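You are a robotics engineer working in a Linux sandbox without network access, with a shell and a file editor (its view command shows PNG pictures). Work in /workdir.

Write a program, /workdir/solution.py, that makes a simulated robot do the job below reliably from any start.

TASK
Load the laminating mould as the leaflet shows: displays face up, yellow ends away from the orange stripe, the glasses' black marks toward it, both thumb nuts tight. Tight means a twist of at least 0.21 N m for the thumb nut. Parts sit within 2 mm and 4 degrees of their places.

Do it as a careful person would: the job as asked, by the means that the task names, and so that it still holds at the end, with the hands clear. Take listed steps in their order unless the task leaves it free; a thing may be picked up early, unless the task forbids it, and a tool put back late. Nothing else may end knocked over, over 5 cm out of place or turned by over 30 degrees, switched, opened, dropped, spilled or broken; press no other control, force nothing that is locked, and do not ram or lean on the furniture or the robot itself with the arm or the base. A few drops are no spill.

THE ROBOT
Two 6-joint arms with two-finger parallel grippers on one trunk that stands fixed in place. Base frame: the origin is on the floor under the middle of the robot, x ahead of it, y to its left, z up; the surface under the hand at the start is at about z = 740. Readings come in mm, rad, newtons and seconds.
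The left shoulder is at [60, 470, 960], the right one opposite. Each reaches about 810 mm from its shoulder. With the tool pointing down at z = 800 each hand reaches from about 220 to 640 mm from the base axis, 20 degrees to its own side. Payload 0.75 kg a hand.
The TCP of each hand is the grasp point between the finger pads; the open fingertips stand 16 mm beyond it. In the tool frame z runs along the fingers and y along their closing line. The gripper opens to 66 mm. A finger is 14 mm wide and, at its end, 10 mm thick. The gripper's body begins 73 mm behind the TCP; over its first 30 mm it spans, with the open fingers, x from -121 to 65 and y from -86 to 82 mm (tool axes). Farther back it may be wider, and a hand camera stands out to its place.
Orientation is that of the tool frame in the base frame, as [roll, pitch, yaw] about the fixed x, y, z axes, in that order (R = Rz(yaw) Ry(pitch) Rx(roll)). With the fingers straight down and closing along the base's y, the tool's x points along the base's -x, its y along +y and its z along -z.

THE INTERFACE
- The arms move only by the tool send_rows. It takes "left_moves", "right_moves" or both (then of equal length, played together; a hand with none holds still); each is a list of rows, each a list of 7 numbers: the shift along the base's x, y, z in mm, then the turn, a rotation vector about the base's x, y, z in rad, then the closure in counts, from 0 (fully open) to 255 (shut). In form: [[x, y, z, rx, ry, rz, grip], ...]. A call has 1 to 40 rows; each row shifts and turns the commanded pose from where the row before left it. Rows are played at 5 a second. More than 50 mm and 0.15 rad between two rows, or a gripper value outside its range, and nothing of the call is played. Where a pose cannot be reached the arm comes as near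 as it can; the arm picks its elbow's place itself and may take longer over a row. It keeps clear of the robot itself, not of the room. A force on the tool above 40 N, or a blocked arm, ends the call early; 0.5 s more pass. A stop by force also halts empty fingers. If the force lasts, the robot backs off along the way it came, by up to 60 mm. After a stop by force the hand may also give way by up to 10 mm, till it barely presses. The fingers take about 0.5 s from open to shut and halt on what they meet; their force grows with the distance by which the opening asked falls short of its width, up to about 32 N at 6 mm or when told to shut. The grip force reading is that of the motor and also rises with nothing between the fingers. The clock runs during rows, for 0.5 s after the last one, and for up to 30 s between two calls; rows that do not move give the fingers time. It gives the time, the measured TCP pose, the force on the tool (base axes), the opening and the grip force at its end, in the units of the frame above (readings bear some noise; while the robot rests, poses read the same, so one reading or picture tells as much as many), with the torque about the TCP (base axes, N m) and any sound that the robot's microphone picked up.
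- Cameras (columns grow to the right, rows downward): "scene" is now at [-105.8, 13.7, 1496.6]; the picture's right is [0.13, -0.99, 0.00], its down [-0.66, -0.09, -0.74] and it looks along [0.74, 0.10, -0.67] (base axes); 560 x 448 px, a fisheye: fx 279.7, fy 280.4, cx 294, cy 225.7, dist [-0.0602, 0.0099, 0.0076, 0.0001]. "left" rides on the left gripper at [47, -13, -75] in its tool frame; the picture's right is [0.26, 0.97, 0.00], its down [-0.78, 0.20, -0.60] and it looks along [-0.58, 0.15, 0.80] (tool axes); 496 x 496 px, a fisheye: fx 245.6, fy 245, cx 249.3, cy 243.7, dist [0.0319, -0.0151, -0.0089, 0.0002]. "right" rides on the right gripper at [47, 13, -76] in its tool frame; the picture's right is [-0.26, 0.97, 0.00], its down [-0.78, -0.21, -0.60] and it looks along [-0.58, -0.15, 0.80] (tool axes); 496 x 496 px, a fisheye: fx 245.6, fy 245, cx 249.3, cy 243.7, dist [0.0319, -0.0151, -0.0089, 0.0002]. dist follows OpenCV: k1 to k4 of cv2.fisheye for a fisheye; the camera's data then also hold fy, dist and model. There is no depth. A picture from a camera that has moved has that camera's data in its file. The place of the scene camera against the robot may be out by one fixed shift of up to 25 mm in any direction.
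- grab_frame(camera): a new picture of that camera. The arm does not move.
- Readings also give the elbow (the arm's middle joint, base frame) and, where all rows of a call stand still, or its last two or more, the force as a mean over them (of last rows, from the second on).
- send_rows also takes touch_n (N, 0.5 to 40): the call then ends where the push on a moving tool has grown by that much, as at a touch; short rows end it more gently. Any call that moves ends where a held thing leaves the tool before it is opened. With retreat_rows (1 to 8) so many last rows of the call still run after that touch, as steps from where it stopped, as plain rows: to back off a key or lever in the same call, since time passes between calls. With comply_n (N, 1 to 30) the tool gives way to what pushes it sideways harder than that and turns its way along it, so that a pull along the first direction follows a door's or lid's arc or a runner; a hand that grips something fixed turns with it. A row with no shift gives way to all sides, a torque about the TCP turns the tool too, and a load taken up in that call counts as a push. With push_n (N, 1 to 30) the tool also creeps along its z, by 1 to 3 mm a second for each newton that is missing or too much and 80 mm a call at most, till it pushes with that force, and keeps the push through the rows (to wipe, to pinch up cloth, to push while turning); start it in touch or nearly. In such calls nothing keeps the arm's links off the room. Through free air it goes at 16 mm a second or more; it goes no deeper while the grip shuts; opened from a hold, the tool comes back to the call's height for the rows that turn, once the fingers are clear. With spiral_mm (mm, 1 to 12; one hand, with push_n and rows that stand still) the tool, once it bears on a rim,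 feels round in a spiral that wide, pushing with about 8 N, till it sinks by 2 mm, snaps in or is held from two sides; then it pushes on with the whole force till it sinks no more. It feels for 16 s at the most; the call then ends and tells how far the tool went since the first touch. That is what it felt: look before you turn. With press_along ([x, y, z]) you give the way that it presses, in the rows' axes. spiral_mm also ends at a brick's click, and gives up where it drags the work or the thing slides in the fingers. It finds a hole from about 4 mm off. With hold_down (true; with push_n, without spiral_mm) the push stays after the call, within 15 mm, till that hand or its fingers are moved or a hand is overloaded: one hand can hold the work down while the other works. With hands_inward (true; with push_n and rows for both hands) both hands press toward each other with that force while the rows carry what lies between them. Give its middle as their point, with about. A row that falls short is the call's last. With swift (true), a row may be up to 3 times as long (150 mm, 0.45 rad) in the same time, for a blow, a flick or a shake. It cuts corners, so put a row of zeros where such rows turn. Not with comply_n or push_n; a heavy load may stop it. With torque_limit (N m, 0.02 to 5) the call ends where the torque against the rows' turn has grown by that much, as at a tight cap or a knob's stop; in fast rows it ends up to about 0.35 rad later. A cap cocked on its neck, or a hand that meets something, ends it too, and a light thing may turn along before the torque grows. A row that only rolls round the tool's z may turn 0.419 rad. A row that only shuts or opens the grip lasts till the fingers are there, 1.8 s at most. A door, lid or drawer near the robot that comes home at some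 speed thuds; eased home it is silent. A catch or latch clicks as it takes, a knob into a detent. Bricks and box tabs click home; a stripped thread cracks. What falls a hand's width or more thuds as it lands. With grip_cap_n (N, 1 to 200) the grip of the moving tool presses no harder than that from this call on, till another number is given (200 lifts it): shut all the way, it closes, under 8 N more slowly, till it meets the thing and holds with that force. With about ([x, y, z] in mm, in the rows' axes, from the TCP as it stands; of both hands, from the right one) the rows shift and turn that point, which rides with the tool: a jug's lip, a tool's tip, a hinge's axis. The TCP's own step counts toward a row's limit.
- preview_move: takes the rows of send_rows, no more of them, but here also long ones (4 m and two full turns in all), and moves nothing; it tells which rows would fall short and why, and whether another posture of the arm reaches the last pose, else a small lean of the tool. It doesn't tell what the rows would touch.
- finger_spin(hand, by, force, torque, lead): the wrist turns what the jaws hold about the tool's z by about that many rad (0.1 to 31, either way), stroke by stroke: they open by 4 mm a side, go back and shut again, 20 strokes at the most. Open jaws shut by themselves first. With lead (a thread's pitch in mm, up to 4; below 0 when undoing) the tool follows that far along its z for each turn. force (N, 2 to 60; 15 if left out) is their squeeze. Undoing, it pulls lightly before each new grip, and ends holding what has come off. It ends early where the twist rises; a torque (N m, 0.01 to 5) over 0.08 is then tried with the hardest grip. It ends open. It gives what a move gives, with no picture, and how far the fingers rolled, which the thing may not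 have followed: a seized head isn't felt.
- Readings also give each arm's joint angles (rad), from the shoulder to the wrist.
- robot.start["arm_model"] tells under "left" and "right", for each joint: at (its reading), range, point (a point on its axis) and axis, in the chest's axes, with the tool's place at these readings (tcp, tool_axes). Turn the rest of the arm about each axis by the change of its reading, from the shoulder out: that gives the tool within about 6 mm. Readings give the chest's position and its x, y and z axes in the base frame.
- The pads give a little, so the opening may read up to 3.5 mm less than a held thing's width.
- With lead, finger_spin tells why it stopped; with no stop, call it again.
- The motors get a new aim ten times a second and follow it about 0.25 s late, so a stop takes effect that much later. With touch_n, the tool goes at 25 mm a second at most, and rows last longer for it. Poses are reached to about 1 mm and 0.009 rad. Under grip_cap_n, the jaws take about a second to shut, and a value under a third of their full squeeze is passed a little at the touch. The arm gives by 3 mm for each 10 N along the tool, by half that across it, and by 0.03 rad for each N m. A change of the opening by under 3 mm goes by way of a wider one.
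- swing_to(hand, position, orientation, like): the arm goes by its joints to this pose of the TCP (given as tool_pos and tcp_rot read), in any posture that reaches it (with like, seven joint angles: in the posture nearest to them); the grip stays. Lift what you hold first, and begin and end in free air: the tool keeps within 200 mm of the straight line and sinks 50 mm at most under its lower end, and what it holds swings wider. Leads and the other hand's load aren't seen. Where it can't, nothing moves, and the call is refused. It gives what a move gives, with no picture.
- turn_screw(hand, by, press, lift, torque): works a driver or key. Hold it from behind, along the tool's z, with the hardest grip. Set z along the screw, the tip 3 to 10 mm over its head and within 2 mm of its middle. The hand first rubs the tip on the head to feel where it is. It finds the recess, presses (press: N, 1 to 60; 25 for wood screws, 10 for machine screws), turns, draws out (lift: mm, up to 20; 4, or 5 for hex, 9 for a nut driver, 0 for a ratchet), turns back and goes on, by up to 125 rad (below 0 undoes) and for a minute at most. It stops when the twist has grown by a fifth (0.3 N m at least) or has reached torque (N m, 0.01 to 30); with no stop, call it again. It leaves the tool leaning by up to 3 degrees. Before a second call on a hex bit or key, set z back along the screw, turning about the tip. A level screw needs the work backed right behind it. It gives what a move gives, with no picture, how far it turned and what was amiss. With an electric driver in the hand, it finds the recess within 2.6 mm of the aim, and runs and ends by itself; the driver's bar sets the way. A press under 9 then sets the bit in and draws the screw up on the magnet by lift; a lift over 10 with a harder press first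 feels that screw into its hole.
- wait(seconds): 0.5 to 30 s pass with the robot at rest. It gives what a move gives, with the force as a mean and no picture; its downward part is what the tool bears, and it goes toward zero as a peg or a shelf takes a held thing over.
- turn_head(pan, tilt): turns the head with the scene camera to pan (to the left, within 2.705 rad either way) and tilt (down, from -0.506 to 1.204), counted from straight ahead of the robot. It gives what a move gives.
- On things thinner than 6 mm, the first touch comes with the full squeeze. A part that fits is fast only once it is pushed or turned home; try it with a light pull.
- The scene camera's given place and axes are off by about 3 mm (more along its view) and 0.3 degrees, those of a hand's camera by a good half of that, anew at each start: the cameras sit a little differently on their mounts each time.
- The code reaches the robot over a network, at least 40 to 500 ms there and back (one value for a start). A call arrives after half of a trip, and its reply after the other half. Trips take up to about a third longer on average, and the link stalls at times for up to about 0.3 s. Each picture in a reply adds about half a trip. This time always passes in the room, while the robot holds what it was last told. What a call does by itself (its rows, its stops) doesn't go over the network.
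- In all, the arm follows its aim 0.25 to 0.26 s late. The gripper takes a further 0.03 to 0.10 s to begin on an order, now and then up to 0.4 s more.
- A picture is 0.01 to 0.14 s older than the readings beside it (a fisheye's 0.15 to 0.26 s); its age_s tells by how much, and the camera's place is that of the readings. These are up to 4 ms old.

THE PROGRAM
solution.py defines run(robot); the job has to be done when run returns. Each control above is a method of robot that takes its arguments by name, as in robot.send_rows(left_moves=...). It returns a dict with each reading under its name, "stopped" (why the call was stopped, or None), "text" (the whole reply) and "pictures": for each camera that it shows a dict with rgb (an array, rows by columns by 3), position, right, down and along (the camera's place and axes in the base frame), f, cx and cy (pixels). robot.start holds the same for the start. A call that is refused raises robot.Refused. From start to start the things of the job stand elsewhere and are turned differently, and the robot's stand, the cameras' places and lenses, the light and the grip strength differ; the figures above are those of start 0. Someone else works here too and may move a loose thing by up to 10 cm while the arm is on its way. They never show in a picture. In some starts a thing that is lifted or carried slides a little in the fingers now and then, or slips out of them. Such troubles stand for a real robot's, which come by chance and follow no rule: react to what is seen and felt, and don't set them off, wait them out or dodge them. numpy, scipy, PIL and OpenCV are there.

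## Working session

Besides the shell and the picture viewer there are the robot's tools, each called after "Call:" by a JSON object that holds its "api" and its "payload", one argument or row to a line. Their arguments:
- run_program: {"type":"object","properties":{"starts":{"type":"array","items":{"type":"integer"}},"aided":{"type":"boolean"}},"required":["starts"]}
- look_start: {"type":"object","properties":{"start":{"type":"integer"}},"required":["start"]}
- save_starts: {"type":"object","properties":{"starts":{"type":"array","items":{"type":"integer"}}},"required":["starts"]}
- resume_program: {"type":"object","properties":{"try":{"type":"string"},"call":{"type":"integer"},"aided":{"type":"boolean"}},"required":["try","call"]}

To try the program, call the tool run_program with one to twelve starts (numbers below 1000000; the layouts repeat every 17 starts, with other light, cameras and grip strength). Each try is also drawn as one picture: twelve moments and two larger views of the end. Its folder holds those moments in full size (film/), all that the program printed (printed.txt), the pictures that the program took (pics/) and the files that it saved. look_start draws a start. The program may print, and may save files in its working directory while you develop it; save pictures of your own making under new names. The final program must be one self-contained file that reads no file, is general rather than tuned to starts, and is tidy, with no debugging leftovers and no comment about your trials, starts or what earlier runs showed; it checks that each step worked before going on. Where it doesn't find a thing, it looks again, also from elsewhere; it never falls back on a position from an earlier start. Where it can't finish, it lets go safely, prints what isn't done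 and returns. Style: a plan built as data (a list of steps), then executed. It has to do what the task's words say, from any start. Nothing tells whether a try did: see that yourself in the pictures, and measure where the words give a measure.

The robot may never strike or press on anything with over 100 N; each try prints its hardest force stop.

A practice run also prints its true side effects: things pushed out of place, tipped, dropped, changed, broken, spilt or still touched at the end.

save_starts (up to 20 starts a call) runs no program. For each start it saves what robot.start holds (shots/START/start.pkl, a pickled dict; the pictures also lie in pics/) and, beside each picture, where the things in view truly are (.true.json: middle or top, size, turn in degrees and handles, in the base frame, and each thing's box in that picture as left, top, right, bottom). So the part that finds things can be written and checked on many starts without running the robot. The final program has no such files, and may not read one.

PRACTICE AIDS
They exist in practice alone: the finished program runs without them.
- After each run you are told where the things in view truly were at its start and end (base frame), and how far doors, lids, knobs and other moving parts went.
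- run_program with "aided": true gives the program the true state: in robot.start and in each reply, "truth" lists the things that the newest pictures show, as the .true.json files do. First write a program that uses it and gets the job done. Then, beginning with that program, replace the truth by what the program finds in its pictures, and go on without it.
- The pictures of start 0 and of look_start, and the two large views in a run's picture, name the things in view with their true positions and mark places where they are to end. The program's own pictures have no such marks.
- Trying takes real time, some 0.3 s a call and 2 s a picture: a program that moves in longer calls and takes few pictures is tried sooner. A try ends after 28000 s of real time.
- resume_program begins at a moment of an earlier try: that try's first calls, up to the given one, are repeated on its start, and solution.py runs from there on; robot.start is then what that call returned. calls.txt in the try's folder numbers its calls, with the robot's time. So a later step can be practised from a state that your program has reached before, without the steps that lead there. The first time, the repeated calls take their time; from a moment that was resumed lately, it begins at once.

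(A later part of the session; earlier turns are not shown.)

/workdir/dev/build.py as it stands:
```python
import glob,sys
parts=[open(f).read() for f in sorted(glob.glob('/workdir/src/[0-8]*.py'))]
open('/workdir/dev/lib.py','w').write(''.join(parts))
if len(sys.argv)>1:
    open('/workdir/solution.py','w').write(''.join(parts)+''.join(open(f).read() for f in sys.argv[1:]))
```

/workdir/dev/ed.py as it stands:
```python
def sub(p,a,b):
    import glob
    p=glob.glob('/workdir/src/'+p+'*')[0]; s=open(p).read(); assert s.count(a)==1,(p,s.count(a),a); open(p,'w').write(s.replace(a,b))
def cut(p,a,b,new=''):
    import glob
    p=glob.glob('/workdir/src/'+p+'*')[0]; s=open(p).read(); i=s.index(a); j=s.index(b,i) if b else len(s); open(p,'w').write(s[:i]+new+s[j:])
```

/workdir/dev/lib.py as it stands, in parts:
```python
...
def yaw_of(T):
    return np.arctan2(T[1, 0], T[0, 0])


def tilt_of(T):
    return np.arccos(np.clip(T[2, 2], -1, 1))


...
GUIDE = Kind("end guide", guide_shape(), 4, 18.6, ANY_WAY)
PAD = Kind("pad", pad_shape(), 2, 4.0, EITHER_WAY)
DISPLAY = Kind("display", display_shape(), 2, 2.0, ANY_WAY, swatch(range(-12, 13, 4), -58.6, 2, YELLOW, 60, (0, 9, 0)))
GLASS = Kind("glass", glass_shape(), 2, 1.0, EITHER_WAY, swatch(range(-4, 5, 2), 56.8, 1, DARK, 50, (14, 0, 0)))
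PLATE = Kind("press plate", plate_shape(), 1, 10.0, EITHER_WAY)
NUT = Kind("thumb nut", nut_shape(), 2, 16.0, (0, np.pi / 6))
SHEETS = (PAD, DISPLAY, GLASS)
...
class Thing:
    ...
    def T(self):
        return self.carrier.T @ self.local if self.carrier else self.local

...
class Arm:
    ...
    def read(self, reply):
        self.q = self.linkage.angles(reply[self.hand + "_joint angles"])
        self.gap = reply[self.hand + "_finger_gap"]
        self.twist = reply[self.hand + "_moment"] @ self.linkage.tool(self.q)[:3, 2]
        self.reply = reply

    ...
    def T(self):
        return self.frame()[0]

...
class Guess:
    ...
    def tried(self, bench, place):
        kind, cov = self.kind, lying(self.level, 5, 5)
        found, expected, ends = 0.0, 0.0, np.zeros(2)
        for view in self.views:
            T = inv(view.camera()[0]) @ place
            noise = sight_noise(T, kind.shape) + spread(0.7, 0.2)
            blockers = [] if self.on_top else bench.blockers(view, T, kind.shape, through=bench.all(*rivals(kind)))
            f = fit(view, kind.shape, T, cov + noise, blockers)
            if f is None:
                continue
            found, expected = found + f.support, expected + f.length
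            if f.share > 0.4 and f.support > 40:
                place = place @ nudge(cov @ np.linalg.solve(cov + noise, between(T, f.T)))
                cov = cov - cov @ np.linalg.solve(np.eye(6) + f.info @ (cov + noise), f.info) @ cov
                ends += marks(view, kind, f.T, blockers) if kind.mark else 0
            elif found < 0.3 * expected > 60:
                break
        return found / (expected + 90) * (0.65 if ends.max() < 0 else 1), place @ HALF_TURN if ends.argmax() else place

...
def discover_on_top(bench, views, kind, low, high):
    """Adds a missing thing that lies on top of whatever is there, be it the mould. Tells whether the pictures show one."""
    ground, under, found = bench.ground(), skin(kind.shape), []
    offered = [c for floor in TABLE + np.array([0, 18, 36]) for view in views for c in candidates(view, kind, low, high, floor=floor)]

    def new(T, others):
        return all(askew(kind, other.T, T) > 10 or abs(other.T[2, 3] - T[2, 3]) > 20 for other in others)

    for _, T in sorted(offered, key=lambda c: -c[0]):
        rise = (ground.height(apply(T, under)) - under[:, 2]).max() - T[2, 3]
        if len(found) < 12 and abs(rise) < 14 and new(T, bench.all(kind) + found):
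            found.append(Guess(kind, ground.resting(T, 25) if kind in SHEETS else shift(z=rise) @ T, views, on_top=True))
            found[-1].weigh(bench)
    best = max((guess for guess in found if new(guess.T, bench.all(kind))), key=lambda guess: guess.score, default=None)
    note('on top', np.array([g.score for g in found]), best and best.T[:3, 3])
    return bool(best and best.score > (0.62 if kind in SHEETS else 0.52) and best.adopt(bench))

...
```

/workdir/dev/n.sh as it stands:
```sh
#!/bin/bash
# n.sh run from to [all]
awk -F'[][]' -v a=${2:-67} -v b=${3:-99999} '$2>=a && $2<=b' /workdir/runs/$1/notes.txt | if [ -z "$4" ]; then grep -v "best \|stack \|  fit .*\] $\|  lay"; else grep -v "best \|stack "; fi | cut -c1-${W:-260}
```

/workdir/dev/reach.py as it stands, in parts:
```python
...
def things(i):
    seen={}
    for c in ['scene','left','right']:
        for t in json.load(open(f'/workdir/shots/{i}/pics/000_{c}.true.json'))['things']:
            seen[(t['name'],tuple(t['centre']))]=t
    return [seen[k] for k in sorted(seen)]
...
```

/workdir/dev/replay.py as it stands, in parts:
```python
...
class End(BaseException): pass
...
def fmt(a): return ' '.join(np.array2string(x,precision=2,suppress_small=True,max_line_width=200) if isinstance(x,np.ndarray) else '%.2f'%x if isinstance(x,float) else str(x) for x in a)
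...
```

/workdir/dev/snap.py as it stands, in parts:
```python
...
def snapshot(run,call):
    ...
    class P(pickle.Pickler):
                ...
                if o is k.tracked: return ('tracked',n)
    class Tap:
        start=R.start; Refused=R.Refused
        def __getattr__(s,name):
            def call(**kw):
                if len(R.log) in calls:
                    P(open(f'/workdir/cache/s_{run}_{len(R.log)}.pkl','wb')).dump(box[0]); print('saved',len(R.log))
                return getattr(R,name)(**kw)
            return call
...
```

```bash
cd /workdir/dev && python - <<'E'
s=open('snap.py').read()
s=s.replace("""    class Tap:""","""    if len(sys.argv)>3:
        def d2(bench,views,kinds,low=None,high=None,_d=G['discover']):
            if len(R.log)>=calls[0]:
                bench.views=views,low,high; P(open(f'/workdir/cache/s_{run}_{calls[0]}.pkl','wb')).dump(bench); print('saved views',len(R.log)); raise End()
            return _d(bench,views,kinds,*([low,high] if low is not None else []))
        G['discover']=d2; R.stop=len(R.full)
    class Tap:""").replace("if len(R.log) in calls:","if len(R.log) in calls and len(sys.argv)<4:")
open('snap.py','w').write(s)
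E
export OMP_NUM_THREADS=1 OPENBLAS_NUM_THREADS=1
grep TROUBLE ../runs/020_start23/notes.txt | sed -n 10,14p | cut -c1-60
(python snap.py 020_23 425 v & python snap.py 020_17 644 v; wait; python snap.py 020_22 184 v & python snap.py 020_24 343 v; wait;  python snap.py 020_23 345 v & python snap.py 020_21 110 v; wait)
cat > t45.py <<'E'
from snap import snapshot
import lib,time
from lib import *
from replay import fmt
for run,call,kind in (('020_23',425,GLASS),('020_17',644,NUT),('020_22',184,PAD),('020_24',343,PLATE),('020_23',345,DISPLAY),('020_21',110,GUIDE)):
  for k in (kind,)+tuple(x for x in (PAD,DISPLAY,GLASS,GUIDE,NUT) if x is not kind):
    B=snapshot(run,call); views,low,high=B.views
    lib.note=lambda *a: print('  ',fmt(a)[:150]) if a[0]=='on top' else 0
    t=time.time(); print(run,call,k.name,'MISSING' if k is kind else '',len(views),end=''); r=discover_on_top(B,views,k,low,high)
    if r: print('    FOUND',B.things[-1].T[:3,3].round(1),np.degrees(yaw_of(B.things[-1].T)).round(),np.degrees(tilt_of(B.things[-1].T)).round(1),'%.1fs'%(time.time()-t))
E
python t45.py
```

```text
[390] TROUBLE no hand gets at the glass
[423] TROUBLE the glass is not where it should be
[471] TROUBLE a glass is not to be found
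[517] TROUBLE a glass is not to be found
[562] TROUBLE a glass is not to be found
saved views 435
saved views 656
saved views 195
saved views 354
saved views 119
saved views 354
020_23 425 glass MISSING 4   on top [0.76 0.76 0.76 0.76 0.76 0.34 0.76 0.76 0.71 0.76 0.71 0.76] [360.1  -60.64 773.92]
    FOUND [360.  -60.6 773.3] -85.0 3.1 2.0s
020_23 425 pad  4   on top [0.34 0.37 0.35 0.37 0.28 0.36 0.34 0.29 0.21 0.32 0.29 0.27] [464.46 -13.88 778.45]
020_23 425 display  4   on top [0.32 0.32 0.34 0.29 0.29 0.47 0.29 0.32 0.32 0.39 0.32 0.32] [334.75  40.43 770.74]
020_23 425 end guide  4   on top [0.37 0.47 0.43 0.43 0.35 0.43 0.25 0.5  0.33 0.31 0.47 0.39] [280.81  46.78 746.55]
020_23 425 thumb nut  4   on top [0.64 0.19 0.12 0.18 0.17 0.23 0.13 0.18 0.2  0.15 0.1  0.15] [423.5   11.16 775.96]
020_17 644 thumb nut MISSING 4   on top [0.75 0.75 0.73 0.12 0.16 0.16 0.18 0.17 0.15 0.17 0.15 0.15] [351.97  53.73 787.28]
    FOUND [351.4  52.4 789.6] 20.0 8.9 1.0s
020_17 644 pad  4   on top [0.18 0.36 0.22 0.33 0.31 0.4  0.16 0.32 0.33 0.16 0.16 0.16] [450.85   3.97 780.6 ]
020_17 644 display  4   on top [0.34 0.34 0.24 0.34 0.2  0.35 0.24 0.31 0.34 0.36 0.37 0.36] [515.96  82.4  761.34]
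020_17 644 glass  4   on top [0.16 0.19 0.25 0.14 0.24 0.22 0.22 0.23 0.31 0.2  0.24 0.17] [528.   113.97 751.  ]
020_17 644 end guide  4   on top [0.39 0.36 0.36 0.4  0.3  0.33 0.32 0.21 0.31 0.35 0.31 0.32] [441.1  -85.18 760.33]
020_22 184 pad MISSING 4   on top [0.89 0.18 0.18 0.3  0.15 0.3  0.23 0.18 0.23 0.26 0.23 0.23] [589.47  99.37 748.76]
    FOUND [589.5  99.3 748.4] 156.0 0.4 1.3s
020_22 184 display  4   on top [0.31 0.47 0.31 0.45 0.34 0.47 0.45 0.31 0.23 0.38 0.26 0.26] [569.39  -4.88 740.49]
020_22 184 glass  4   on top [0.23 0.33 0.24 0.34 0.33 0.23 0.18 0.24 0.2  0.2  0.24 0.3 ] [556.84 226.9  750.82]
020_22 184 end guide  4   on top [0.32 0.47 0.5  0.26 0.23 0.33 0.32 0.36 0.37 0.32 0.25 0.36] [458.72 -55.74 769.1 ]
020_22 184 thumb nut  4   on top [0.18 0.23 0.17 0.15 0.14 0.11 0.13 0.11 0.18 0.2  0.18 0.16] [414.84 148.4  772.26]
020_24 343 press plate MISSING 4   on top [0.84 0.31 0.23 0.17 0.32 0.18 0.37] [355.31 367.91 739.93]
    FOUND [355.6 367.6 739.9] 95.0 0.0 1.2s
020_24 343 pad  4   on top [0.23 0.22 0.26 0.29 0.3  0.22 0.29 0.22] [266.   337.98 740.  ]
020_24 343 display  4   on top [0.29 0.32 0.32 0.33 0.31 0.28 0.28 0.25 0.31 0.31 0.24] [358.   273.98 740.  ]
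020_24 343 glass  4   on top [0.29 0.3  0.2  0.21 0.26 0.24 0.21 0.23 0.18 0.13 0.12 0.18] [284.   109.98 766.91]
020_24 343 end guide  4   on top [0.23 0.27 0.36 0.28 0.3  0.2  0.16 0.28 0.2  0.31 0.36 0.25] [343.63 114.99 776.89]
020_24 343 thumb nut  4   on top [0.24 0.23 0.09 0.16 0.16 0.21] [333.5  370.98 740.  ]
020_23 345 display MISSING 3   on top [0.81 0.59 0.58 0.59 0.81 0.59 0.59 0.59 0.81 0.59 0.59 0.58] [560.95 283.77 748.49]
    FOUND [561.  283.9 748.2] 166.0 0.7 3.0s
020_23 345 pad  3   on top [0.31 0.23 0.31 0.34 0.36 0.36 0.27 0.25 0.33 0.23 0.24 0.2 ] [429.35 137.51 750.39]
020_23 345 glass  3   on top [0.81 0.81 0.81 0.81 0.81 0.81 0.81 0.4  0.26 0.26 0.24 0.26] [554.52 187.63 746.15]
020_23 345 end guide  3   on top [0.35 0.33 0.36 0.37 0.36 0.32 0.35 0.34 0.33 0.39 0.35 0.38] [544.93 176.75 736.68]
020_23 345 thumb nut  3   on top [0.21 0.09 0.21 0.12 0.2  0.15 0.24 0.2  0.2  0.14 0.12 0.16] [407.48 289.81 777.15]
020_21 110 end guide MISSING 4   on top [0.6  0.65 0.34 0.37 0.49 0.47 0.38 0.5  0.42 0.31 0.36 0.49] [ 405.17 -221.13  740.03]
    FOUND [ 405.2 -221.1  740. ] -105.0 0.0 2.9s
020_21 110 pad  4   on top [0.21 0.25 0.18 0.23 0.21 0.21 0.22 0.07 0.26 0.23 0.08 0.19] [471.04 -34.31 769.95]
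020_21 110 display  4   on top [0.32 0.36 0.27 0.27 0.33 0.32 0.35 0.3  0.58 0.59 0.34 0.59] [602.19 -17.8  743.13]
020_21 110 glass  4   on top [0.75 0.77 0.25 0.73 0.24 0.73 0.24 0.24 0.3  0.22 0.24 0.24] [372.75 -27.85 796.6 ]
020_21 110 thumb nut  4   on top [0.15 0.2  0.5  0.19 0.21 0.23 0.16 0.15 0.15 0.13 0.21 0.14] [445.54 -36.31 772.64]
```

```bash
cd /workdir/dev && cat > e4.py <<'E'
from ed import *
sub('62','(0.65 if ends.max() < 0 else 1)','(0.5 if ends.max() < 0 else 1)')
sub('62','len(found) < 12 and abs(rise) < 14','len(found) < 20 and abs(rise) < 11')
sub('62','(0.62 if kind in SHEETS else 0.52) and','(0.62 if kind in SHEETS else 0.56) and')
E
python e4.py && python build.py rec.py && python t45.py | grep -A1 MISSING | grep FOUND; python -m pyflakes lib.py 2>/dev/null | grep -v "note\|D6\|describe" | head
```

```text
    FOUND [360.  -60.6 773.3] -85.0 3.1 4.4s
    FOUND [351.4  52.4 789.6] 20.0 8.9 1.5s
    FOUND [589.5  99.3 748.4] 156.0 0.4 1.9s
    FOUND [355.6 367.6 739.9] 95.0 0.0 1.6s
    FOUND [561.  283.9 748.2] 166.0 0.7 3.5s
    FOUND [ 405.2 -221.1  740. ] -105.0 0.0 4.7s
```

Call:
{"api": "run_program", "payload": {
  "starts": [18,26,27,28,29,30,31,32,33,34,39,42],
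  "aided": true
}}

```text
start 18: the program ran to its end; ended at 1623 s after 601 calls; force stops 0; side effects: none; picture: runs/021_start18/film.png
truly, at the start (base frame, mm): laminating mould middle [376.0, 135.0, 766.0], turned -90.0 degrees; end guide middle [367.0, -129.0, 751.0], turned 163.0 degrees; end guide middle [309.0, -55.0, 751.0], turned -164.0 degrees; end guide middle [606.0, -86.0, 751.0], turned -44.0 degrees; end guide middle [524.0, -125.0, 751.0], turned -67.0 degrees; silicone pad middle [537.0, 432.0, 753.0], turned 161.0 degrees; silicone pad middle [587.0, 86.0, 752.0], turned 63.0 degrees; bare display middle [661.0, 383.0, 741.0], turned -176.0 degrees; bare display middle [533.0, 211.0, 754.0], turned -27.0 degrees; cover glass middle [634.0, 354.0, 749.0], turned -68.0 degrees; cover glass middle [551.0, 183.0, 752.0], turned 81.0 degrees; press plate middle [381.0, 405.0, 759.0], turned -82.0 degrees; thumb nut middle [627.0, -163.0, 748.0], turned 90.0 degrees; thumb nut middle [431.0, -72.0, 748.0], turned -176.0 degrees; zoom camera middle [505.0, -265.0, 744.0], turned -90.0 degrees; main board middle [435.0, -305.0, 743.0], turned -90.0 degrees
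truly, at the end (base frame, mm): laminating mould middle [375.0, 135.0, 766.0], turned -90.0 degrees; end guide middle [312.0, 87.0, 765.0], turned 90.0 degrees; end guide middle [312.0, 182.0, 765.0], turned 90.0 degrees; end guide middle [439.0, 183.0, 765.0], turned -90.0 degrees; end guide middle [439.0, 87.0, 765.0], turned -90.0 degrees; press plate middle [376.0, 136.0, 790.0], turned -90.0 degrees; thumb nut middle [375.0, 239.0, 789.0], turned 138.0 degrees; thumb nut middle [376.0, 31.0, 789.0], turned -24.0 degrees; battery cell middle [345.0, -370.0, 743.0], turned -90.0 degrees; earpiece middle [425.0, -370.0, 743.0], turned -96.0 degrees; battery cell middle [345.0, -305.0, 743.0], turned -84.0 degrees; front camera middle [505.0, -370.0, 743.0], turned -90.0 degrees; parts rest middle [585.0, -500.0, 745.0], turned -90.0 degrees; main board middle [435.0, -305.0, 743.0], turned -90.0 degrees; copper shield lid middle [585.0, -442.0, 753.0], turned -90.0 degrees

start 26: the program ran to its end; ended at 1274 s after 607 calls; force stops 0; side effects: none; picture: runs/021_start26/film.png
truly, at the start (base frame, mm): laminating mould middle [330.0, 25.0, 766.0], turned -90.0 degrees; end guide middle [356.0, -130.0, 751.0], turned -167.0 degrees; end guide middle [614.0, -266.0, 751.0], turned -65.0 degrees; end guide middle [332.0, -204.0, 751.0], turned -34.0 degrees; end guide middle [488.0, -180.0, 751.0], turned -103.0 degrees; silicone pad middle [587.0, 439.0, 744.0], turned -142.0 degrees; silicone pad middle [588.0, 271.0, 751.0], turned -126.0 degrees; bare display middle [499.0, -49.0, 754.0], turned 75.0 degrees; bare display middle [571.0, -7.0, 752.0], turned -124.0 degrees; cover glass middle [521.0, -61.0, 752.0], turned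 -122.0 degrees; cover glass middle [519.0, 30.0, 754.0], turned 99.0 degrees; press plate middle [331.0, 316.0, 759.0], turned -81.0 degrees; thumb nut middle [627.0, -115.0, 748.0], turned 129.0 degrees; thumb nut middle [398.0, -309.0, 748.0], turned 85.0 degrees; zoom camera middle [455.0, -365.0, 744.0], turned -90.0 degrees; sheet rest middle [522.0, 148.0, 745.0], turned -92.0 degrees
truly, at the end (base frame, mm): laminating mould middle [330.0, 25.0, 766.0], turned -90.0 degrees; end guide middle [267.0, 73.0, 765.0], turned 90.0 degrees; end guide middle [394.0, 73.0, 765.0], turned -89.0 degrees; end guide middle [267.0, -23.0, 765.0], turned 90.0 degrees; end guide middle [393.0, -23.0, 765.0], turned -90.0 degrees; silicone pad middle [330.0, 73.0, 766.0], turned -90.0 degrees; bare display middle [330.0, -24.0, 774.0], turned -90.0 degrees; bare display middle [571.0, -7.0, 752.0], turned -124.0 degrees; cover glass middle [301.0, -23.0, 774.0], turned 89.0 degrees; cover glass middle [519.0, 30.0, 754.0], turned 99.0 degrees; press plate middle [331.0, 316.0, 759.0], turned -81.0 degrees; thumb nut middle [627.0, -115.0, 748.0], turned 129.0 degrees; thumb nut middle [398.0, -309.0, 748.0], turned 85.0 degrees; battery cell middle [295.0, -470.0, 743.0], turned -90.0 degrees; earpiece middle [375.0, -470.0, 743.0], turned -96.0 degrees; battery cell middle [295.0, -405.0, 743.0], turned -84.0 degrees
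Stopped: the display is not seated. Not done: lay the displays on the pads, yellow ends away from the stripe; lay the glasses on the displays, black marks toward the stripe; set the press plate over the studs; set a thumb nut on each stud; tighten both thumb nuts

start 27: the program ran to its end; ended at 1773 s after 759 calls; force stops 0; side effects: none; picture: runs/021_start27/film.png
truly, at the start (base frame, mm): laminating mould middle [357.0, 35.0, 766.0], turned -87.0 degrees; end guide middle [317.0, -313.0, 751.0], turned 102.0 degrees; end guide middle [350.0, -174.0, 751.0], turned 96.0 degrees; end guide middle [519.0, -138.0, 751.0], turned -179.0 degrees; end guide middle [516.0, -297.0, 751.0], turned 121.0 degrees; silicone pad middle [545.0, 394.0, 753.0], turned -95.0 degrees; silicone pad middle [612.0, 291.0, 750.0], turned 76.0 degrees; bare display middle [591.0, 6.0, 749.0], turned -33.0 degrees; bare display middle [593.0, 163.0, 751.0], turned 119.0 degrees; cover glass middle [637.0, 261.0, 741.0], turned -174.0 degrees; cover glass middle [597.0, 137.0, 749.0], turned -106.0 degrees; press plate middle [357.0, 307.0, 759.0], turned 90.0 degrees; thumb nut middle [614.0, -208.0, 748.0], turned 105.0 degrees; thumb nut middle [446.0, -250.0, 748.0], turned 120.0 degrees; sheet rest middle [534.0, 169.0, 745.0], turned -93.0 degrees; battery cell middle [345.0, -405.0, 743.0], turned -84.0 degrees
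truly, at the end (base frame, mm): laminating mould middle [356.0, 36.0, 766.0], turned -87.0 degrees; end guide middle [296.0, -16.0, 765.0], turned 93.0 degrees; end guide middle [289.0, 80.0, 765.0], turned 93.0 degrees; end guide middle [416.0, 88.0, 765.0], turned -86.0 degrees; end guide middle [422.0, -8.0, 765.0], turned -87.0 degrees; press plate middle [357.0, 35.0, 792.0], turned 93.0 degrees; thumb nut middle [350.0, 140.0, 793.0], turned 104.0 degrees; thumb nut middle [362.0, -68.0, 788.0], turned -53.0 degrees; battery cell middle [345.0, -470.0, 743.0], turned -90.0 degrees; earpiece middle [425.0, -470.0, 743.0], turned -96.0 degrees; battery cell middle [345.0, -405.0, 743.0], turned -84.0 degrees; main board middle [435.0, -405.0, 743.0], turned -90.0 degrees; front camera middle [505.0, -470.0, 743.0], turned -90.0 degrees; wide camera middle [505.0, -415.0, 744.0], turned -90.0 degrees; parts rest middle [585.0, -600.0, 745.0], turned -90.0 degrees; zoom camera middle [505.0, -365.0, 744.0], turned -90.0 degrees

start 28: the program ran to its end; ended at 1544 s after 637 calls; force stops 0; side effects: none; picture: runs/021_start28/film.png
truly, at the start (base frame, mm): laminating mould middle [366.0, 38.0, 766.0], turned -90.0 degrees; end guide middle [628.0, -338.0, 751.0], turned -59.0 degrees; end guide middle [492.0, -168.0, 751.0], turned 108.0 degrees; end guide middle [397.0, -281.0, 751.0], turned 117.0 degrees; end guide middle [301.0, -270.0, 751.0], turned -1.0 degrees; silicone pad middle [648.0, 418.0, 748.0], turned -92.0 degrees; silicone pad middle [618.0, 283.0, 752.0], turned 101.0 degrees; bare display middle [580.0, -46.0, 752.0], turned -4.0 degrees; bare display middle [515.0, 151.0, 752.0], turned -174.0 degrees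; cover glass middle [646.0, 224.0, 750.0], turned 92.0 degrees; cover glass middle [610.0, 36.0, 751.0], turned 97.0 degrees; press plate middle [395.0, 299.0, 759.0], turned -88.0 degrees; thumb nut middle [683.0, -178.0, 748.0], turned -105.0 degrees; thumb nut middle [329.0, -162.0, 748.0], turned -158.0 degrees; zoom camera middle [505.0, -365.0, 744.0], turned -90.0 degrees; battery cell middle [345.0, -405.0, 743.0], turned -84.0 degrees
truly, at the end (base frame, mm): laminating mould middle [366.0, 38.0, 766.0], turned -90.0 degrees; end guide middle [302.0, 86.0, 765.0], turned 90.0 degrees; end guide middle [429.0, -10.0, 765.0], turned -89.0 degrees; end guide middle [429.0, 86.0, 765.0], turned -90.0 degrees; end guide middle [303.0, -11.0, 765.0], turned 91.0 degrees; press plate middle [365.0, 39.0, 790.0], turned 90.0 degrees; thumb nut middle [365.0, 142.0, 789.0], turned -98.0 degrees; thumb nut middle [367.0, -66.0, 789.0], turned -152.0 degrees; battery cell middle [345.0, -470.0, 743.0], turned -90.0 degrees; earpiece middle [425.0, -470.0, 743.0], turned -96.0 degrees; battery cell middle [345.0, -405.0, 743.0], turned -84.0 degrees; main board middle [435.0, -405.0, 743.0], turned -90.0 degrees; wide camera middle [505.0, -415.0, 744.0], turned -90.0 degrees; parts rest middle [585.0, -600.0, 745.0], turned -90.0 degrees; zoom camera middle [505.0, -365.0, 744.0], turned -90.0 degrees

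start 29: the program ran to its end; ended at 560 s after 236 calls; force stops 0; side effects: none; picture: runs/021_start29/film.png
truly, at the start (base frame, mm): laminating mould middle [365.0, 31.0, 766.0], turned -91.0 degrees; end guide middle [314.0, -183.0, 751.0], turned -179.0 degrees; end guide middle [408.0, -301.0, 751.0], turned -50.0 degrees; end guide middle [410.0, -184.0, 751.0], turned 82.0 degrees; end guide middle [541.0, -284.0, 751.0], turned 127.0 degrees; silicone pad middle [554.0, 403.0, 750.0], turned 79.0 degrees; silicone pad middle [631.0, 293.0, 751.0], turned 80.0 degrees; bare display middle [516.0, 220.0, 750.0], turned 70.0 degrees; bare display middle [625.0, 67.0, 752.0], turned 49.0 degrees; cover glass middle [585.0, 60.0, 754.0], turned -7.0 degrees; cover glass middle [657.0, -89.0, 743.0], turned -176.0 degrees; press plate middle [335.0, 326.0, 759.0], turned -104.0 degrees; thumb nut middle [672.0, -256.0, 748.0], turned -114.0 degrees; thumb nut middle [493.0, -206.0, 748.0], turned -158.0 degrees; battery cell middle [345.0, -405.0, 743.0], turned -84.0 degrees; sheet rest middle [575.0, 149.0, 745.0], turned -89.0 degrees
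truly, at the end (base frame, mm): laminating mould middle [365.0, 31.0, 766.0], turned -91.0 degrees; end guide middle [301.0, -17.0, 765.0], turned 89.0 degrees; end guide middle [302.0, 80.0, 765.0], turned 89.0 degrees; end guide middle [428.0, -18.0, 765.0], turned -91.0 degrees; end guide middle [429.0, 78.0, 765.0], turned -91.0 degrees; silicone pad middle [365.0, 80.0, 766.0], turned -91.0 degrees; silicone pad middle [365.0, -18.0, 766.0], turned 89.0 degrees; bare display middle [483.0, 114.0, 741.0], turned 0.0 degrees; bare display middle [625.0, 67.0, 752.0], turned 49.0 degrees; cover glass middle [585.0, 60.0, 754.0], turned -7.0 degrees; cover glass middle [657.0, -89.0, 743.0], turned -176.0 degrees; press plate middle [335.0, 326.0, 759.0], turned -104.0 degrees; thumb nut middle [493.0, -206.0, 748.0], turned -158.0 degrees; battery cell middle [345.0, -470.0, 743.0], turned -90.0 degrees; earpiece middle [425.0, -470.0, 743.0], turned -96.0 degrees; battery cell middle [345.0, -405.0, 743.0], turned -84.0 degrees
Stopped: no hand gets at the display. Not done: lay the displays on the pads, yellow ends away from the stripe; lay the glasses on the displays, black marks toward the stripe; set the press plate over the studs; set a thumb nut on each stud; tighten both thumb nuts

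start 30: the program did not end by itself; ended at 904 s after 416 calls; force stops 0; side effects: none; picture: runs/021_start30/film.png
truly, at the start (base frame, mm): laminating mould middle [327.0, 70.0, 766.0], turned -88.0 degrees; end guide middle [303.0, -110.0, 751.0], turned -84.0 degrees; end guide middle [315.0, -231.0, 751.0], turned 177.0 degrees; end guide middle [571.0, -116.0, 751.0], turned 141.0 degrees; end guide middle [515.0, -217.0, 751.0], turned -56.0 degrees; silicone pad middle [569.0, 427.0, 753.0], turned 87.0 degrees; silicone pad middle [517.0, 338.0, 753.0], turned -92.0 degrees; bare display middle [549.0, 4.0, 750.0], turned -97.0 degrees; bare display middle [507.0, 121.0, 752.0], turned -64.0 degrees; cover glass middle [501.0, 229.0, 752.0], turned 45.0 degrees; cover glass middle [503.0, 18.0, 754.0], turned 97.0 degrees; press plate middle [295.0, 372.0, 759.0], turned -83.0 degrees; thumb nut middle [616.0, 161.0, 748.0], turned 149.0 degrees; thumb nut middle [483.0, -130.0, 748.0], turned 144.0 degrees; sheet rest middle [508.0, 204.0, 745.0], turned -94.0 degrees; zoom camera middle [455.0, -315.0, 744.0], turned -90.0 degrees
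truly, at the end (base frame, mm): laminating mould middle [327.0, 70.0, 766.0], turned -88.0 degrees; end guide middle [388.0, 121.0, 765.0], turned -88.0 degrees; end guide middle [265.0, 20.0, 765.0], turned 93.0 degrees; end guide middle [392.0, 26.0, 765.0], turned -88.0 degrees; end guide middle [261.0, 116.0, 765.0], turned 92.0 degrees; press plate middle [326.0, 71.0, 790.0], turned 92.0 degrees; thumb nut middle [483.0, -130.0, 748.0], turned 144.0 degrees; sheet rest middle [508.0, 204.0, 745.0], turned -94.0 degrees; battery cell middle [295.0, -420.0, 743.0], turned -90.0 degrees; earpiece middle [375.0, -420.0, 743.0], turned -96.0 degrees; battery cell middle [295.0, -355.0, 743.0], turned -84.0 degrees; front camera middle [455.0, -420.0, 743.0], turned -90.0 degrees; parts rest middle [535.0, -550.0, 745.0], turned -90.0 degrees; main board middle [385.0, -355.0, 743.0], turned -90.0 degrees; wide camera middle [455.0, -365.0, 744.0], turned -90.0 degrees; zoom camera middle [455.0, -315.0, 744.0], turned -90.0 degrees

start 31: the program did not end by itself; ended at 906 s after 405 calls; force stops 0; side effects: none; picture: runs/021_start31/film.png
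truly, at the start (base frame, mm): laminating mould middle [369.0, -74.0, 766.0], turned -90.0 degrees; end guide middle [310.0, -410.0, 751.0], turned -123.0 degrees; end guide middle [432.0, -388.0, 751.0], turned -61.0 degrees; end guide middle [463.0, -290.0, 751.0], turned 28.0 degrees; end guide middle [580.0, -288.0, 751.0], turned -8.0 degrees; silicone pad middle [535.0, 256.0, 753.0], turned -85.0 degrees; silicone pad middle [626.0, 196.0, 749.0], turned 153.0 degrees; bare display middle [632.0, 63.0, 749.0], turned -100.0 degrees; bare display middle [573.0, -78.0, 753.0], turned 29.0 degrees; cover glass middle [636.0, -402.0, 741.0], turned -155.0 degrees; cover glass middle [570.0, -142.0, 752.0], turned 30.0 degrees; press plate middle [353.0, 202.0, 759.0], turned -89.0 degrees; thumb nut middle [717.0, -263.0, 748.0], turned -143.0 degrees; thumb nut middle [367.0, -287.0, 748.0], turned -49.0 degrees; sheet rest middle [561.0, 32.0, 745.0], turned -83.0 degrees; battery cell middle [345.0, -505.0, 743.0], turned -84.0 degrees
truly, at the end (base frame, mm): laminating mould middle [369.0, -74.0, 766.0], turned -90.0 degrees; end guide middle [306.0, -121.0, 765.0], turned 90.0 degrees; end guide middle [305.0, -25.0, 765.0], turned 90.0 degrees; end guide middle [433.0, -121.0, 765.0], turned -90.0 degrees; end guide middle [432.0, -26.0, 765.0], turned -90.0 degrees; bare display middle [369.0, -121.0, 769.0], turned -90.0 degrees; cover glass middle [369.0, -26.0, 771.0], turned -90.0 degrees; cover glass middle [369.0, -121.0, 771.0], turned -90.0 degrees; press plate middle [368.0, -74.0, 790.0], turned 90.0 degrees; thumb nut middle [367.0, -287.0, 748.0], turned -49.0 degrees; sheet rest middle [561.0, 32.0, 745.0], turned -83.0 degrees

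start 32: the program ran to its end; ended at 1559 s after 598 calls; force stops 0; side effects: none; picture: runs/021_start32/film.png
truly, at the start (base frame, mm): laminating mould middle [371.0, 37.0, 766.0], turned -95.0 degrees; end guide middle [446.0, -258.0, 751.0], turned -152.0 degrees; end guide middle [325.0, -144.0, 751.0], turned 22.0 degrees; end guide middle [532.0, -280.0, 751.0], turned 84.0 degrees; end guide middle [507.0, -148.0, 751.0], turned -102.0 degrees; silicone pad middle [544.0, 401.0, 753.0], turned 104.0 degrees; silicone pad middle [555.0, 320.0, 755.0], turned 88.0 degrees; bare display middle [605.0, -27.0, 753.0], turned 52.0 degrees; bare display middle [657.0, 162.0, 747.0], turned 2.0 degrees; cover glass middle [639.0, 314.0, 750.0], turned -10.0 degrees; cover glass middle [583.0, 4.0, 752.0], turned -25.0 degrees; press plate middle [382.0, 336.0, 759.0], turned -94.0 degrees; thumb nut middle [421.0, -159.0, 748.0], turned -125.0 degrees; thumb nut middle [652.0, -144.0, 748.0], turned -175.0 degrees; sheet rest middle [585.0, 176.0, 745.0], turned -90.0 degrees; battery cell middle [345.0, -405.0, 743.0], turned -84.0 degrees
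truly, at the end (base frame, mm): laminating mould middle [370.0, 37.0, 766.0], turned -94.0 degrees; end guide middle [311.0, 89.0, 765.0], turned 86.0 degrees; end guide middle [303.0, -7.0, 765.0], turned 86.0 degrees; end guide middle [430.0, -16.0, 765.0], turned -94.0 degrees; end guide middle [437.0, 80.0, 765.0], turned -94.0 degrees; press plate middle [369.0, 36.0, 790.0], turned 86.0 degrees; thumb nut middle [363.0, -67.0, 789.0], turned -161.0 degrees; thumb nut middle [378.0, 141.0, 789.0], turned -7.0 degrees; battery cell middle [345.0, -470.0, 743.0], turned -90.0 degrees; earpiece middle [425.0, -470.0, 743.0], turned -96.0 degrees; battery cell middle [345.0, -405.0, 743.0], turned -84.0 degrees; main board middle [435.0, -405.0, 743.0], turned -90.0 degrees; wide camera middle [505.0, -415.0, 744.0], turned -90.0 degrees; parts rest middle [585.0, -600.0, 745.0], turned -90.0 degrees; zoom camera middle [505.0, -365.0, 744.0], turned -90.0 degrees

start 33: the program ran to its end; ended at 2115 s after 834 calls; force stops 0; side effects: none; picture: runs/021_start33/film.png
truly, at the start (base frame, mm): laminating mould middle [380.0, 25.0, 766.0], turned -90.0 degrees; end guide middle [301.0, -177.0, 751.0], turned 169.0 degrees; end guide middle [443.0, -147.0, 751.0], turned 22.0 degrees; end guide middle [589.0, -216.0, 751.0], turned 75.0 degrees; end guide middle [507.0, -272.0, 751.0], turned 117.0 degrees; silicone pad middle [609.0, 433.0, 745.0], turned 90.0 degrees; silicone pad middle [547.0, 72.0, 755.0], turned -21.0 degrees; bare display middle [627.0, -35.0, 752.0], turned -174.0 degrees; bare display middle [636.0, 186.0, 750.0], turned 118.0 degrees; cover glass middle [562.0, 147.0, 753.0], turned -178.0 degrees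; cover glass middle [632.0, 110.0, 752.0], turned -106.0 degrees; press plate middle [386.0, 325.0, 759.0], turned 108.0 degrees; thumb nut middle [651.0, -225.0, 748.0], turned -133.0 degrees; thumb nut middle [440.0, -209.0, 748.0], turned -83.0 degrees; battery cell middle [345.0, -405.0, 743.0], turned -84.0 degrees; zoom camera middle [505.0, -365.0, 744.0], turned -90.0 degrees
truly, at the end (base frame, mm): laminating mould middle [378.0, 24.0, 766.0], turned -90.0 degrees; end guide middle [315.0, -24.0, 765.0], turned 90.0 degrees; end guide middle [442.0, -24.0, 765.0], turned -90.0 degrees; end guide middle [315.0, 72.0, 765.0], turned 90.0 degrees; end guide middle [442.0, 72.0, 765.0], turned -90.0 degrees; press plate middle [379.0, 24.0, 790.0], turned -90.0 degrees; thumb nut middle [379.0, 128.0, 789.0], turned 75.0 degrees; thumb nut middle [378.0, -80.0, 789.0], turned 138.0 degrees; battery cell middle [345.0, -470.0, 743.0], turned -90.0 degrees; earpiece middle [425.0, -470.0, 743.0], turned -96.0 degrees; battery cell middle [345.0, -405.0, 743.0], turned -84.0 degrees; main board middle [435.0, -405.0, 743.0], turned -90.0 degrees; wide camera middle [505.0, -415.0, 744.0], turned -90.0 degrees; parts rest middle [585.0, -600.0, 745.0], turned -90.0 degrees; zoom camera middle [505.0, -365.0, 744.0], turned -90.0 degrees

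start 34: the program ran to its end; ended at 1443 s after 563 calls; force stops 0; side effects: none; picture: runs/021_start34/film.png
truly, at the start (base frame, mm): laminating mould middle [376.0, -47.0, 766.0], turned -79.0 degrees; end guide middle [288.0, -279.0, 751.0], turned -94.0 degrees; end guide middle [416.0, -259.0, 751.0], turned -114.0 degrees; end guide middle [577.0, -377.0, 751.0], turned -120.0 degrees; end guide middle [499.0, -323.0, 751.0], turned -90.0 degrees; silicone pad middle [604.0, 303.0, 751.0], turned -115.0 degrees; silicone pad middle [612.0, 212.0, 752.0], turned -115.0 degrees; bare display middle [563.0, 95.0, 752.0], turned -92.0 degrees; bare display middle [581.0, -25.0, 752.0], turned -74.0 degrees; cover glass middle [651.0, -118.0, 747.0], turned 155.0 degrees; cover glass middle [600.0, -134.0, 753.0], turned 36.0 degrees; press plate middle [400.0, 230.0, 759.0], turned 80.0 degrees; thumb nut middle [424.0, -376.0, 748.0], turned 51.0 degrees; thumb nut middle [559.0, -283.0, 748.0], turned -41.0 degrees; sheet rest middle [563.0, 50.0, 745.0], turned -90.0 degrees; battery cell middle [345.0, -505.0, 743.0], turned -84.0 degrees
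truly, at the end (base frame, mm): laminating mould middle [376.0, -48.0, 766.0], turned -79.0 degrees; end guide middle [322.0, -107.0, 765.0], turned 101.0 degrees; end guide middle [304.0, -12.0, 765.0], turned 101.0 degrees; end guide middle [429.0, 12.0, 765.0], turned -79.0 degrees; end guide middle [447.0, -83.0, 765.0], turned -79.0 degrees; press plate middle [375.0, -47.0, 790.0], turned -79.0 degrees; thumb nut middle [395.0, -150.0, 789.0], turned -152.0 degrees; thumb nut middle [356.0, 55.0, 789.0], turned 57.0 degrees; battery cell middle [345.0, -570.0, 743.0], turned -90.0 degrees; battery cell middle [345.0, -505.0, 743.0], turned -84.0 degrees; main board middle [435.0, -505.0, 743.0], turned -90.0 degrees; wide camera middle [505.0, -515.0, 744.0], turned -90.0 degrees; copper shield lid middle [585.0, -642.0, 753.0], turned -90.0 degrees; parts rest middle [585.0, -700.0, 745.0], turned -90.0 degrees

start 39: the program ran to its end; ended at 1477 s after 582 calls; force stops 0; side effects: none; picture: runs/021_start39/film.png
truly, at the start (base frame, mm): laminating mould middle [374.0, -105.0, 766.0], turned -99.0 degrees; end guide middle [332.0, -345.0, 751.0], turned -169.0 degrees; end guide middle [322.0, -416.0, 751.0], turned -3.0 degrees; end guide middle [464.0, -419.0, 751.0], turned 93.0 degrees; end guide middle [492.0, -323.0, 751.0], turned 149.0 degrees; silicone pad middle [595.0, 247.0, 752.0], turned -83.0 degrees; silicone pad middle [605.0, 161.0, 752.0], turned -95.0 degrees; bare display middle [605.0, -216.0, 752.0], turned 79.0 degrees; bare display middle [562.0, -97.0, 754.0], turned -179.0 degrees; cover glass middle [625.0, -156.0, 755.0], turned 35.0 degrees; cover glass middle [627.0, -115.0, 752.0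], turned 55.0 degrees; press plate middle [423.0, 167.0, 759.0], turned -94.0 degrees; thumb nut middle [316.0, -285.0, 748.0], turned 136.0 degrees; thumb nut middle [619.0, -320.0, 748.0], turned -135.0 degrees; battery cell middle [345.0, -505.0, 743.0], turned -84.0 degrees; main board middle [435.0, -505.0, 743.0], turned -90.0 degrees
truly, at the end (base frame, mm): laminating mould middle [373.0, -105.0, 766.0], turned -100.0 degrees; end guide middle [302.0, -141.0, 765.0], turned 80.0 degrees; end guide middle [318.0, -47.0, 765.0], turned 80.0 degrees; end guide middle [427.0, -163.0, 765.0], turned -100.0 degrees; end guide middle [443.0, -69.0, 765.0], turned -101.0 degrees; bare display middle [364.0, -153.0, 769.0], turned -100.0 degrees; cover glass middle [364.0, -152.0, 770.0], turned -100.0 degrees; press plate middle [372.0, -104.0, 790.0], turned -100.0 degrees; thumb nut middle [355.0, -208.0, 789.0], turned 103.0 degrees; thumb nut middle [391.0, -3.0, 789.0], turned 65.0 degrees; battery cell middle [345.0, -570.0, 743.0], turned -90.0 degrees; battery cell middle [345.0, -505.0, 743.0], turned -84.0 degrees; main board middle [435.0, -505.0, 743.0], turned -90.0 degrees; copper shield lid middle [585.0, -642.0, 753.0], turned -90.0 degrees; parts rest middle [585.0, -700.0, 745.0], turned -90.0 degrees

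start 42: the program ran to its end; ended at 1362 s after 544 calls; force stops 0; side effects: none; picture: runs/021_start42/film.png
truly, at the start (base frame, mm): laminating mould middle [364.0, -91.0, 766.0], turned -87.0 degrees; end guide middle [635.0, -284.0, 751.0], turned 168.0 degrees; end guide middle [408.0, -378.0, 751.0], turned -141.0 degrees; end guide middle [444.0, -287.0, 751.0], turned -87.0 degrees; end guide middle [738.0, -338.0, 751.0], turned 15.0 degrees; silicone pad middle [617.0, 314.0, 749.0], turned -95.0 degrees; silicone pad middle [590.0, 220.0, 752.0], turned 101.0 degrees; bare display middle [668.0, 122.0, 741.0], turned 12.0 degrees; bare display middle [609.0, -127.0, 749.0], turned 117.0 degrees; cover glass middle [520.0, 172.0, 752.0], turned 121.0 degrees; cover glass middle [543.0, 57.0, 752.0], turned 93.0 degrees; press plate middle [356.0, 222.0, 759.0], turned 84.0 degrees; thumb nut middle [517.0, -276.0, 748.0], turned 90.0 degrees; thumb nut middle [378.0, -282.0, 748.0], turned 67.0 degrees; sheet rest middle [556.0, 55.0, 745.0], turned -90.0 degrees
truly, at the end (base frame, mm): laminating mould middle [363.0, -91.0, 766.0], turned -88.0 degrees; end guide middle [424.0, -41.0, 765.0], turned -87.0 degrees; end guide middle [302.0, -142.0, 765.0], turned 93.0 degrees; end guide middle [428.0, -136.0, 765.0], turned -88.0 degrees; end guide middle [297.0, -46.0, 765.0], turned 92.0 degrees; press plate middle [362.0, -92.0, 790.0], turned -88.0 degrees; thumb nut middle [358.0, 12.0, 789.0], turned -13.0 degrees; thumb nut middle [367.0, -195.0, 789.0], turned -12.0 degrees; battery cell middle [345.0, -570.0, 743.0], turned -90.0 degrees; battery cell middle [345.0, -505.0, 743.0], turned -84.0 degrees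; main board middle [435.0, -505.0, 743.0], turned -90.0 degrees; wide camera middle [505.0, -515.0, 744.0], turned -90.0 degrees; copper shield lid middle [585.0, -642.0, 753.0], turned -90.0 degrees; parts rest middle [585.0, -700.0, 745.0], turned -90.0 degrees
```

```bash
cd /workdir/dev; for s in 30 31; do cat ../runs/021_start$s/printed.txt | tail -3; tail -2 ../runs/021_start$s/notes.txt | cut -c1-120; done; dmesg 2>/dev/null | grep -i "killed process" | tail -3 | cut -c1-160; cat > tro.sh <<'E'
#!/bin/bash
for d in /workdir/runs/$1_start*; do echo -n "${d##*start}: "; grep TROUBLE $d/notes.txt | sed 's/TROUBLE//; s/ the / /g; s/is not where it should be/LOST/; s/end guide/gui/; s/thumb //; s/press //; s/fingers missed/miss/; s/is not seated/unseated/; s/  */ /g' | uniq -f1 -c | sed 's/^ *1 //; s/^ *\([0-9]*\) \[/\1x[/' | tr '\n' ';' | cut -c1-${W:-420}; echo; done
E
chmod +x tro.sh; ./tro.sh 021
```

```text
[416]   fit mould share 0.64 sup 318 cost 20.17 [ 2.08  0.81  0.9   0.19 -0.31  0.02] 
[416] seat press plate [ 0.2   0.18  0.18  0.14 -0.12 -0.07] [0.42 0.56]
[405]   fit mould share 0.48 sup 266 cost 4.62 [-0.11 -1.17  0.48 -0.14  0.03 -0.07] 
[405] seat press plate [ 0.03  2.1  -0.68  0.71  0.06 -0.01] [2.11 0.21]
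18: [324] glass LOST;[360] plate LOST;

26: 2x[222] display LOST;9x[303] display unseated;

27: [323] glass LOST;[700] nut jams before it is home;

28: 2x[161] pad LOST;[246] display LOST;[276] glass LOST;[292] miss glass;3x[299] glass LOST;

29: [198] display LOST;10x[207] no hand gets at display;

30: [109] gui unseated;[126] miss gui;[234] pad unseated;[330] display unseated;

31: 
32: [243] no hand gets at display;

33: 4x[227] display LOST;

34: [241] miss display;

39: 
42: 
```

```bash
cd /workdir/dev && for a in "18 314 324" "26 212 222" "27 312 323" "28 150 161" "28 236 246" "28 266 276" "29 186 198" "33 215 227"; do set -- $a; echo "== $1"; W=135 ./n.sh 021_start$1 $2 $3 | grep -v "settled\|TROUBLE" | sed 's/; the commanded pose.*//; s/send_rows stopped//' | tail -6; done
```

```text
== 18
[320] down 3.05 [ 0.44 -0.41  0.46  0.1   0.05  0.04] [-8.0, 5.4, 2.0]
[321] closed 57.40 9.90 [ 1.49  1.   -0.    0.04 -0.04 -0.22]
[323] cam 4.83
[323] in hand 57.20 [-0.08 -0.2   0.81  0.03  0.04 -0.08] 4.84
[323] MOVE gla(554,180,27.5)LH 0.0/0.1 p0,10,0 =(377,86,30)
[324] !!  in row 21 (left hand): the held thing left the tool
== 26
[214] lowered 5 [-1.14  0.64  2.94 -2.42  0.43 -0.23] 1.58 5.75 [1.1, -0.6, 5.0]
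[217] lowered 5 [-0.54 -0.32  2.7  -2.9   0.76 -0.08] 0.67 6.17 [-1.5, -1.7, 5.6]
[220] lowered 5 [-0.93  0.47  2.38 -2.98  1.11 -0.13] 1.21 6.08 [2.5, 0.0, 7.5]
[221] MOVE dis(321,-21,41.9)RH 0.0/2.1 p0,-5,0 >(322,27,28)
[222] !!  in row 19 (right hand): the held thing left the tool
== 27
[318] cam 4.08
[318] MOVE gla(639,269,-0.3)L* 3.7/4.1 l0.30 s6 p0,16,2 =(355,84,30)
[320] cam 4.59
[321] down 2.50 [ 0.47 -1.62  0.57  0.46  0.29 -0.19] [-8.6, 2.5, 1.8]
[322] closed 57.20 8.10 [ 0.41 -1.6   0.9   0.4   0.27  0.08]
[323] !!  in row 6 (left hand): the held thing left the tool
== 28
[157]   fit pad share 0.33 sup 140 cost 34.03 [ 24.4  -15.07   4.45  -1.41   1.04  -0.6 ] BAD
[159] cam 3.48
[159]   fit pad share 0.43 sup 177 cost 33.68 [ 24.54 -14.52   4.64  -0.45  -0.92  -0.41] BAD
[159]   fit pad share 0.54 sup 188 cost 26.28 [ 24.43 -25.97   4.88  -0.62  -0.76  -0.49] BAD
[161]   fit pad share 0.48 sup 208 cost 31.95 [ 24.45 -29.85   6.75  -0.19   4.03  -0.34] BAD
[161]   fit pad share 0.49 sup 208 cost 24.10 [ 25.03 -34.11   3.75   0.02  -0.22  -0.29] BAD
== 28
[239] MOVE dis(515,149,10.4)L* 0.9/1.0 r-0.06 p0,0,-1 =(366,85,27)
[242] down 2.50 [ 0.    1.1  -1.41 -0.1  -0.28 -0.11] [-2.3, 2.8, 8.1]
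[243] closed 57.30 8.30 [-0.2  -1.41 -1.06  0.03  0.41  0.19]
[245] in hand 57.30 [-0.08 -0.77 -0.65  0.31 -0.69  0.14] 5.50
[245] MOVE dis(513,148,31.4)LH 0.0/0.1 r-0.05 p0,0,1 =(366,85,27)
[246] !!  in row 8 (left hand): the held thing left the tool
== 28
[269] seat display [ 0.01  0.72 -0.01 -0.59  0.37 -0.04] [0.75 0.79]
[269] MOVE gla(610,34,10.8)L 4.1/6.2 l-0.74 s6 p0,4,4 >(558,195,11)
[271] MOVE gla(610,34,10.9)L* 4.0/6.2 l-0.74 p0,14,4 >(557,236,11)
[274] down 3.41 [ 0.15  0.11  1.41  0.2  -0.21 -0.17] [-6.3, 6.5, 3.1]
[275] closed 57.20 8.70 [-0.49 -0.24  1.89  0.12 -0.31 -0.29]
[276] !!  in row 6 (left hand): the held thing left the tool
== 29
[189] MOVE dis(517,216,8.7)L* 0.0/0.2 p0,0,0 =(365,-19,28)
[194] down 5.00 [-1.11  0.77  2.03  0.03 -0.34 -0.03] [-4.0, 3.4, 5.5]
[195] closed 57.60 8.10 [-1.42  3.8   2.77 -0.15 -0.3  -0.08]
[197] in hand 57.60 [ 0.43  1.39  2.84  0.63 -0.2   0.14] 5.48
[197] MOVE dis(519,220,28.6)LH 0.0/0.2 l-0.01 p0,-1,0 =(365,-19,28)
[198] !!  in row 17 (left hand): the held thing left the tool
== 33
[223]   fit display share 0.34 sup 185 cost 19.06 [-38.52 -10.49   1.02  -3.64   4.13  19.57] BAD
[223]   fit display share 0.34 sup 177 cost 16.57 [-40.89 -12.59  -0.56  -2.58   6.4   19.08] BAD
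[225]   fit display share 0.28 sup 103 cost 25.95 [-45.2  -13.74 -10.31   4.13  -7.63  20.42] BAD
[225]   fit display share 0.24 sup 134 cost 18.77 [-47.77  -4.04   7.57  -1.05   7.78  19.53] BAD
[227]   fit display share 0.20 sup 83 cost 11.48 [-32.25  -9.2    3.81   6.86   7.94  21.66] BAD
[227]   fit display share 0.27 sup 104 cost 18.84 [-33.32 -13.11  15.28  21.39   7.61   6.56] BAD
```

```bash
cd /workdir/dev && W=135 ./n.sh 021_start26 196 211 | grep -v "settled\|cam " | tail -9; python v2.py 021_26:203-212,220 021_28:240-245
```

```text
[198] seat pad [ 0.37 -0.31 -1.15  0.35 -0.18 -0.14] [ 0.65 -0.69]
[198] MOVE dis(493,-45,12.9)R 3.0/3.2 l0.15 p0,3,1 =(323,-20,28)
[201] MOVE dis(492,-45,12.8)R* 3.1/3.2 l0.15 p0,-6,1 =(323,-20,28)
[205] down 2.50 [-1.31  0.29  1.79  0.15 -0.1  -0.21] [-5.0, -5.5, 3.0]
[206] closed 58.10 8.40 [-0.22  0.59  1.52  0.01  0.17  0.12]
[208] in hand 57.80 [ 0.18 -0.63  1.7   0.12 -0.26  0.04] 5.60
[208] MOVE dis(492,-46,28.5)RH 0.0/0.2 l0.15 p0,-6,1 =(323,-20,28)
```

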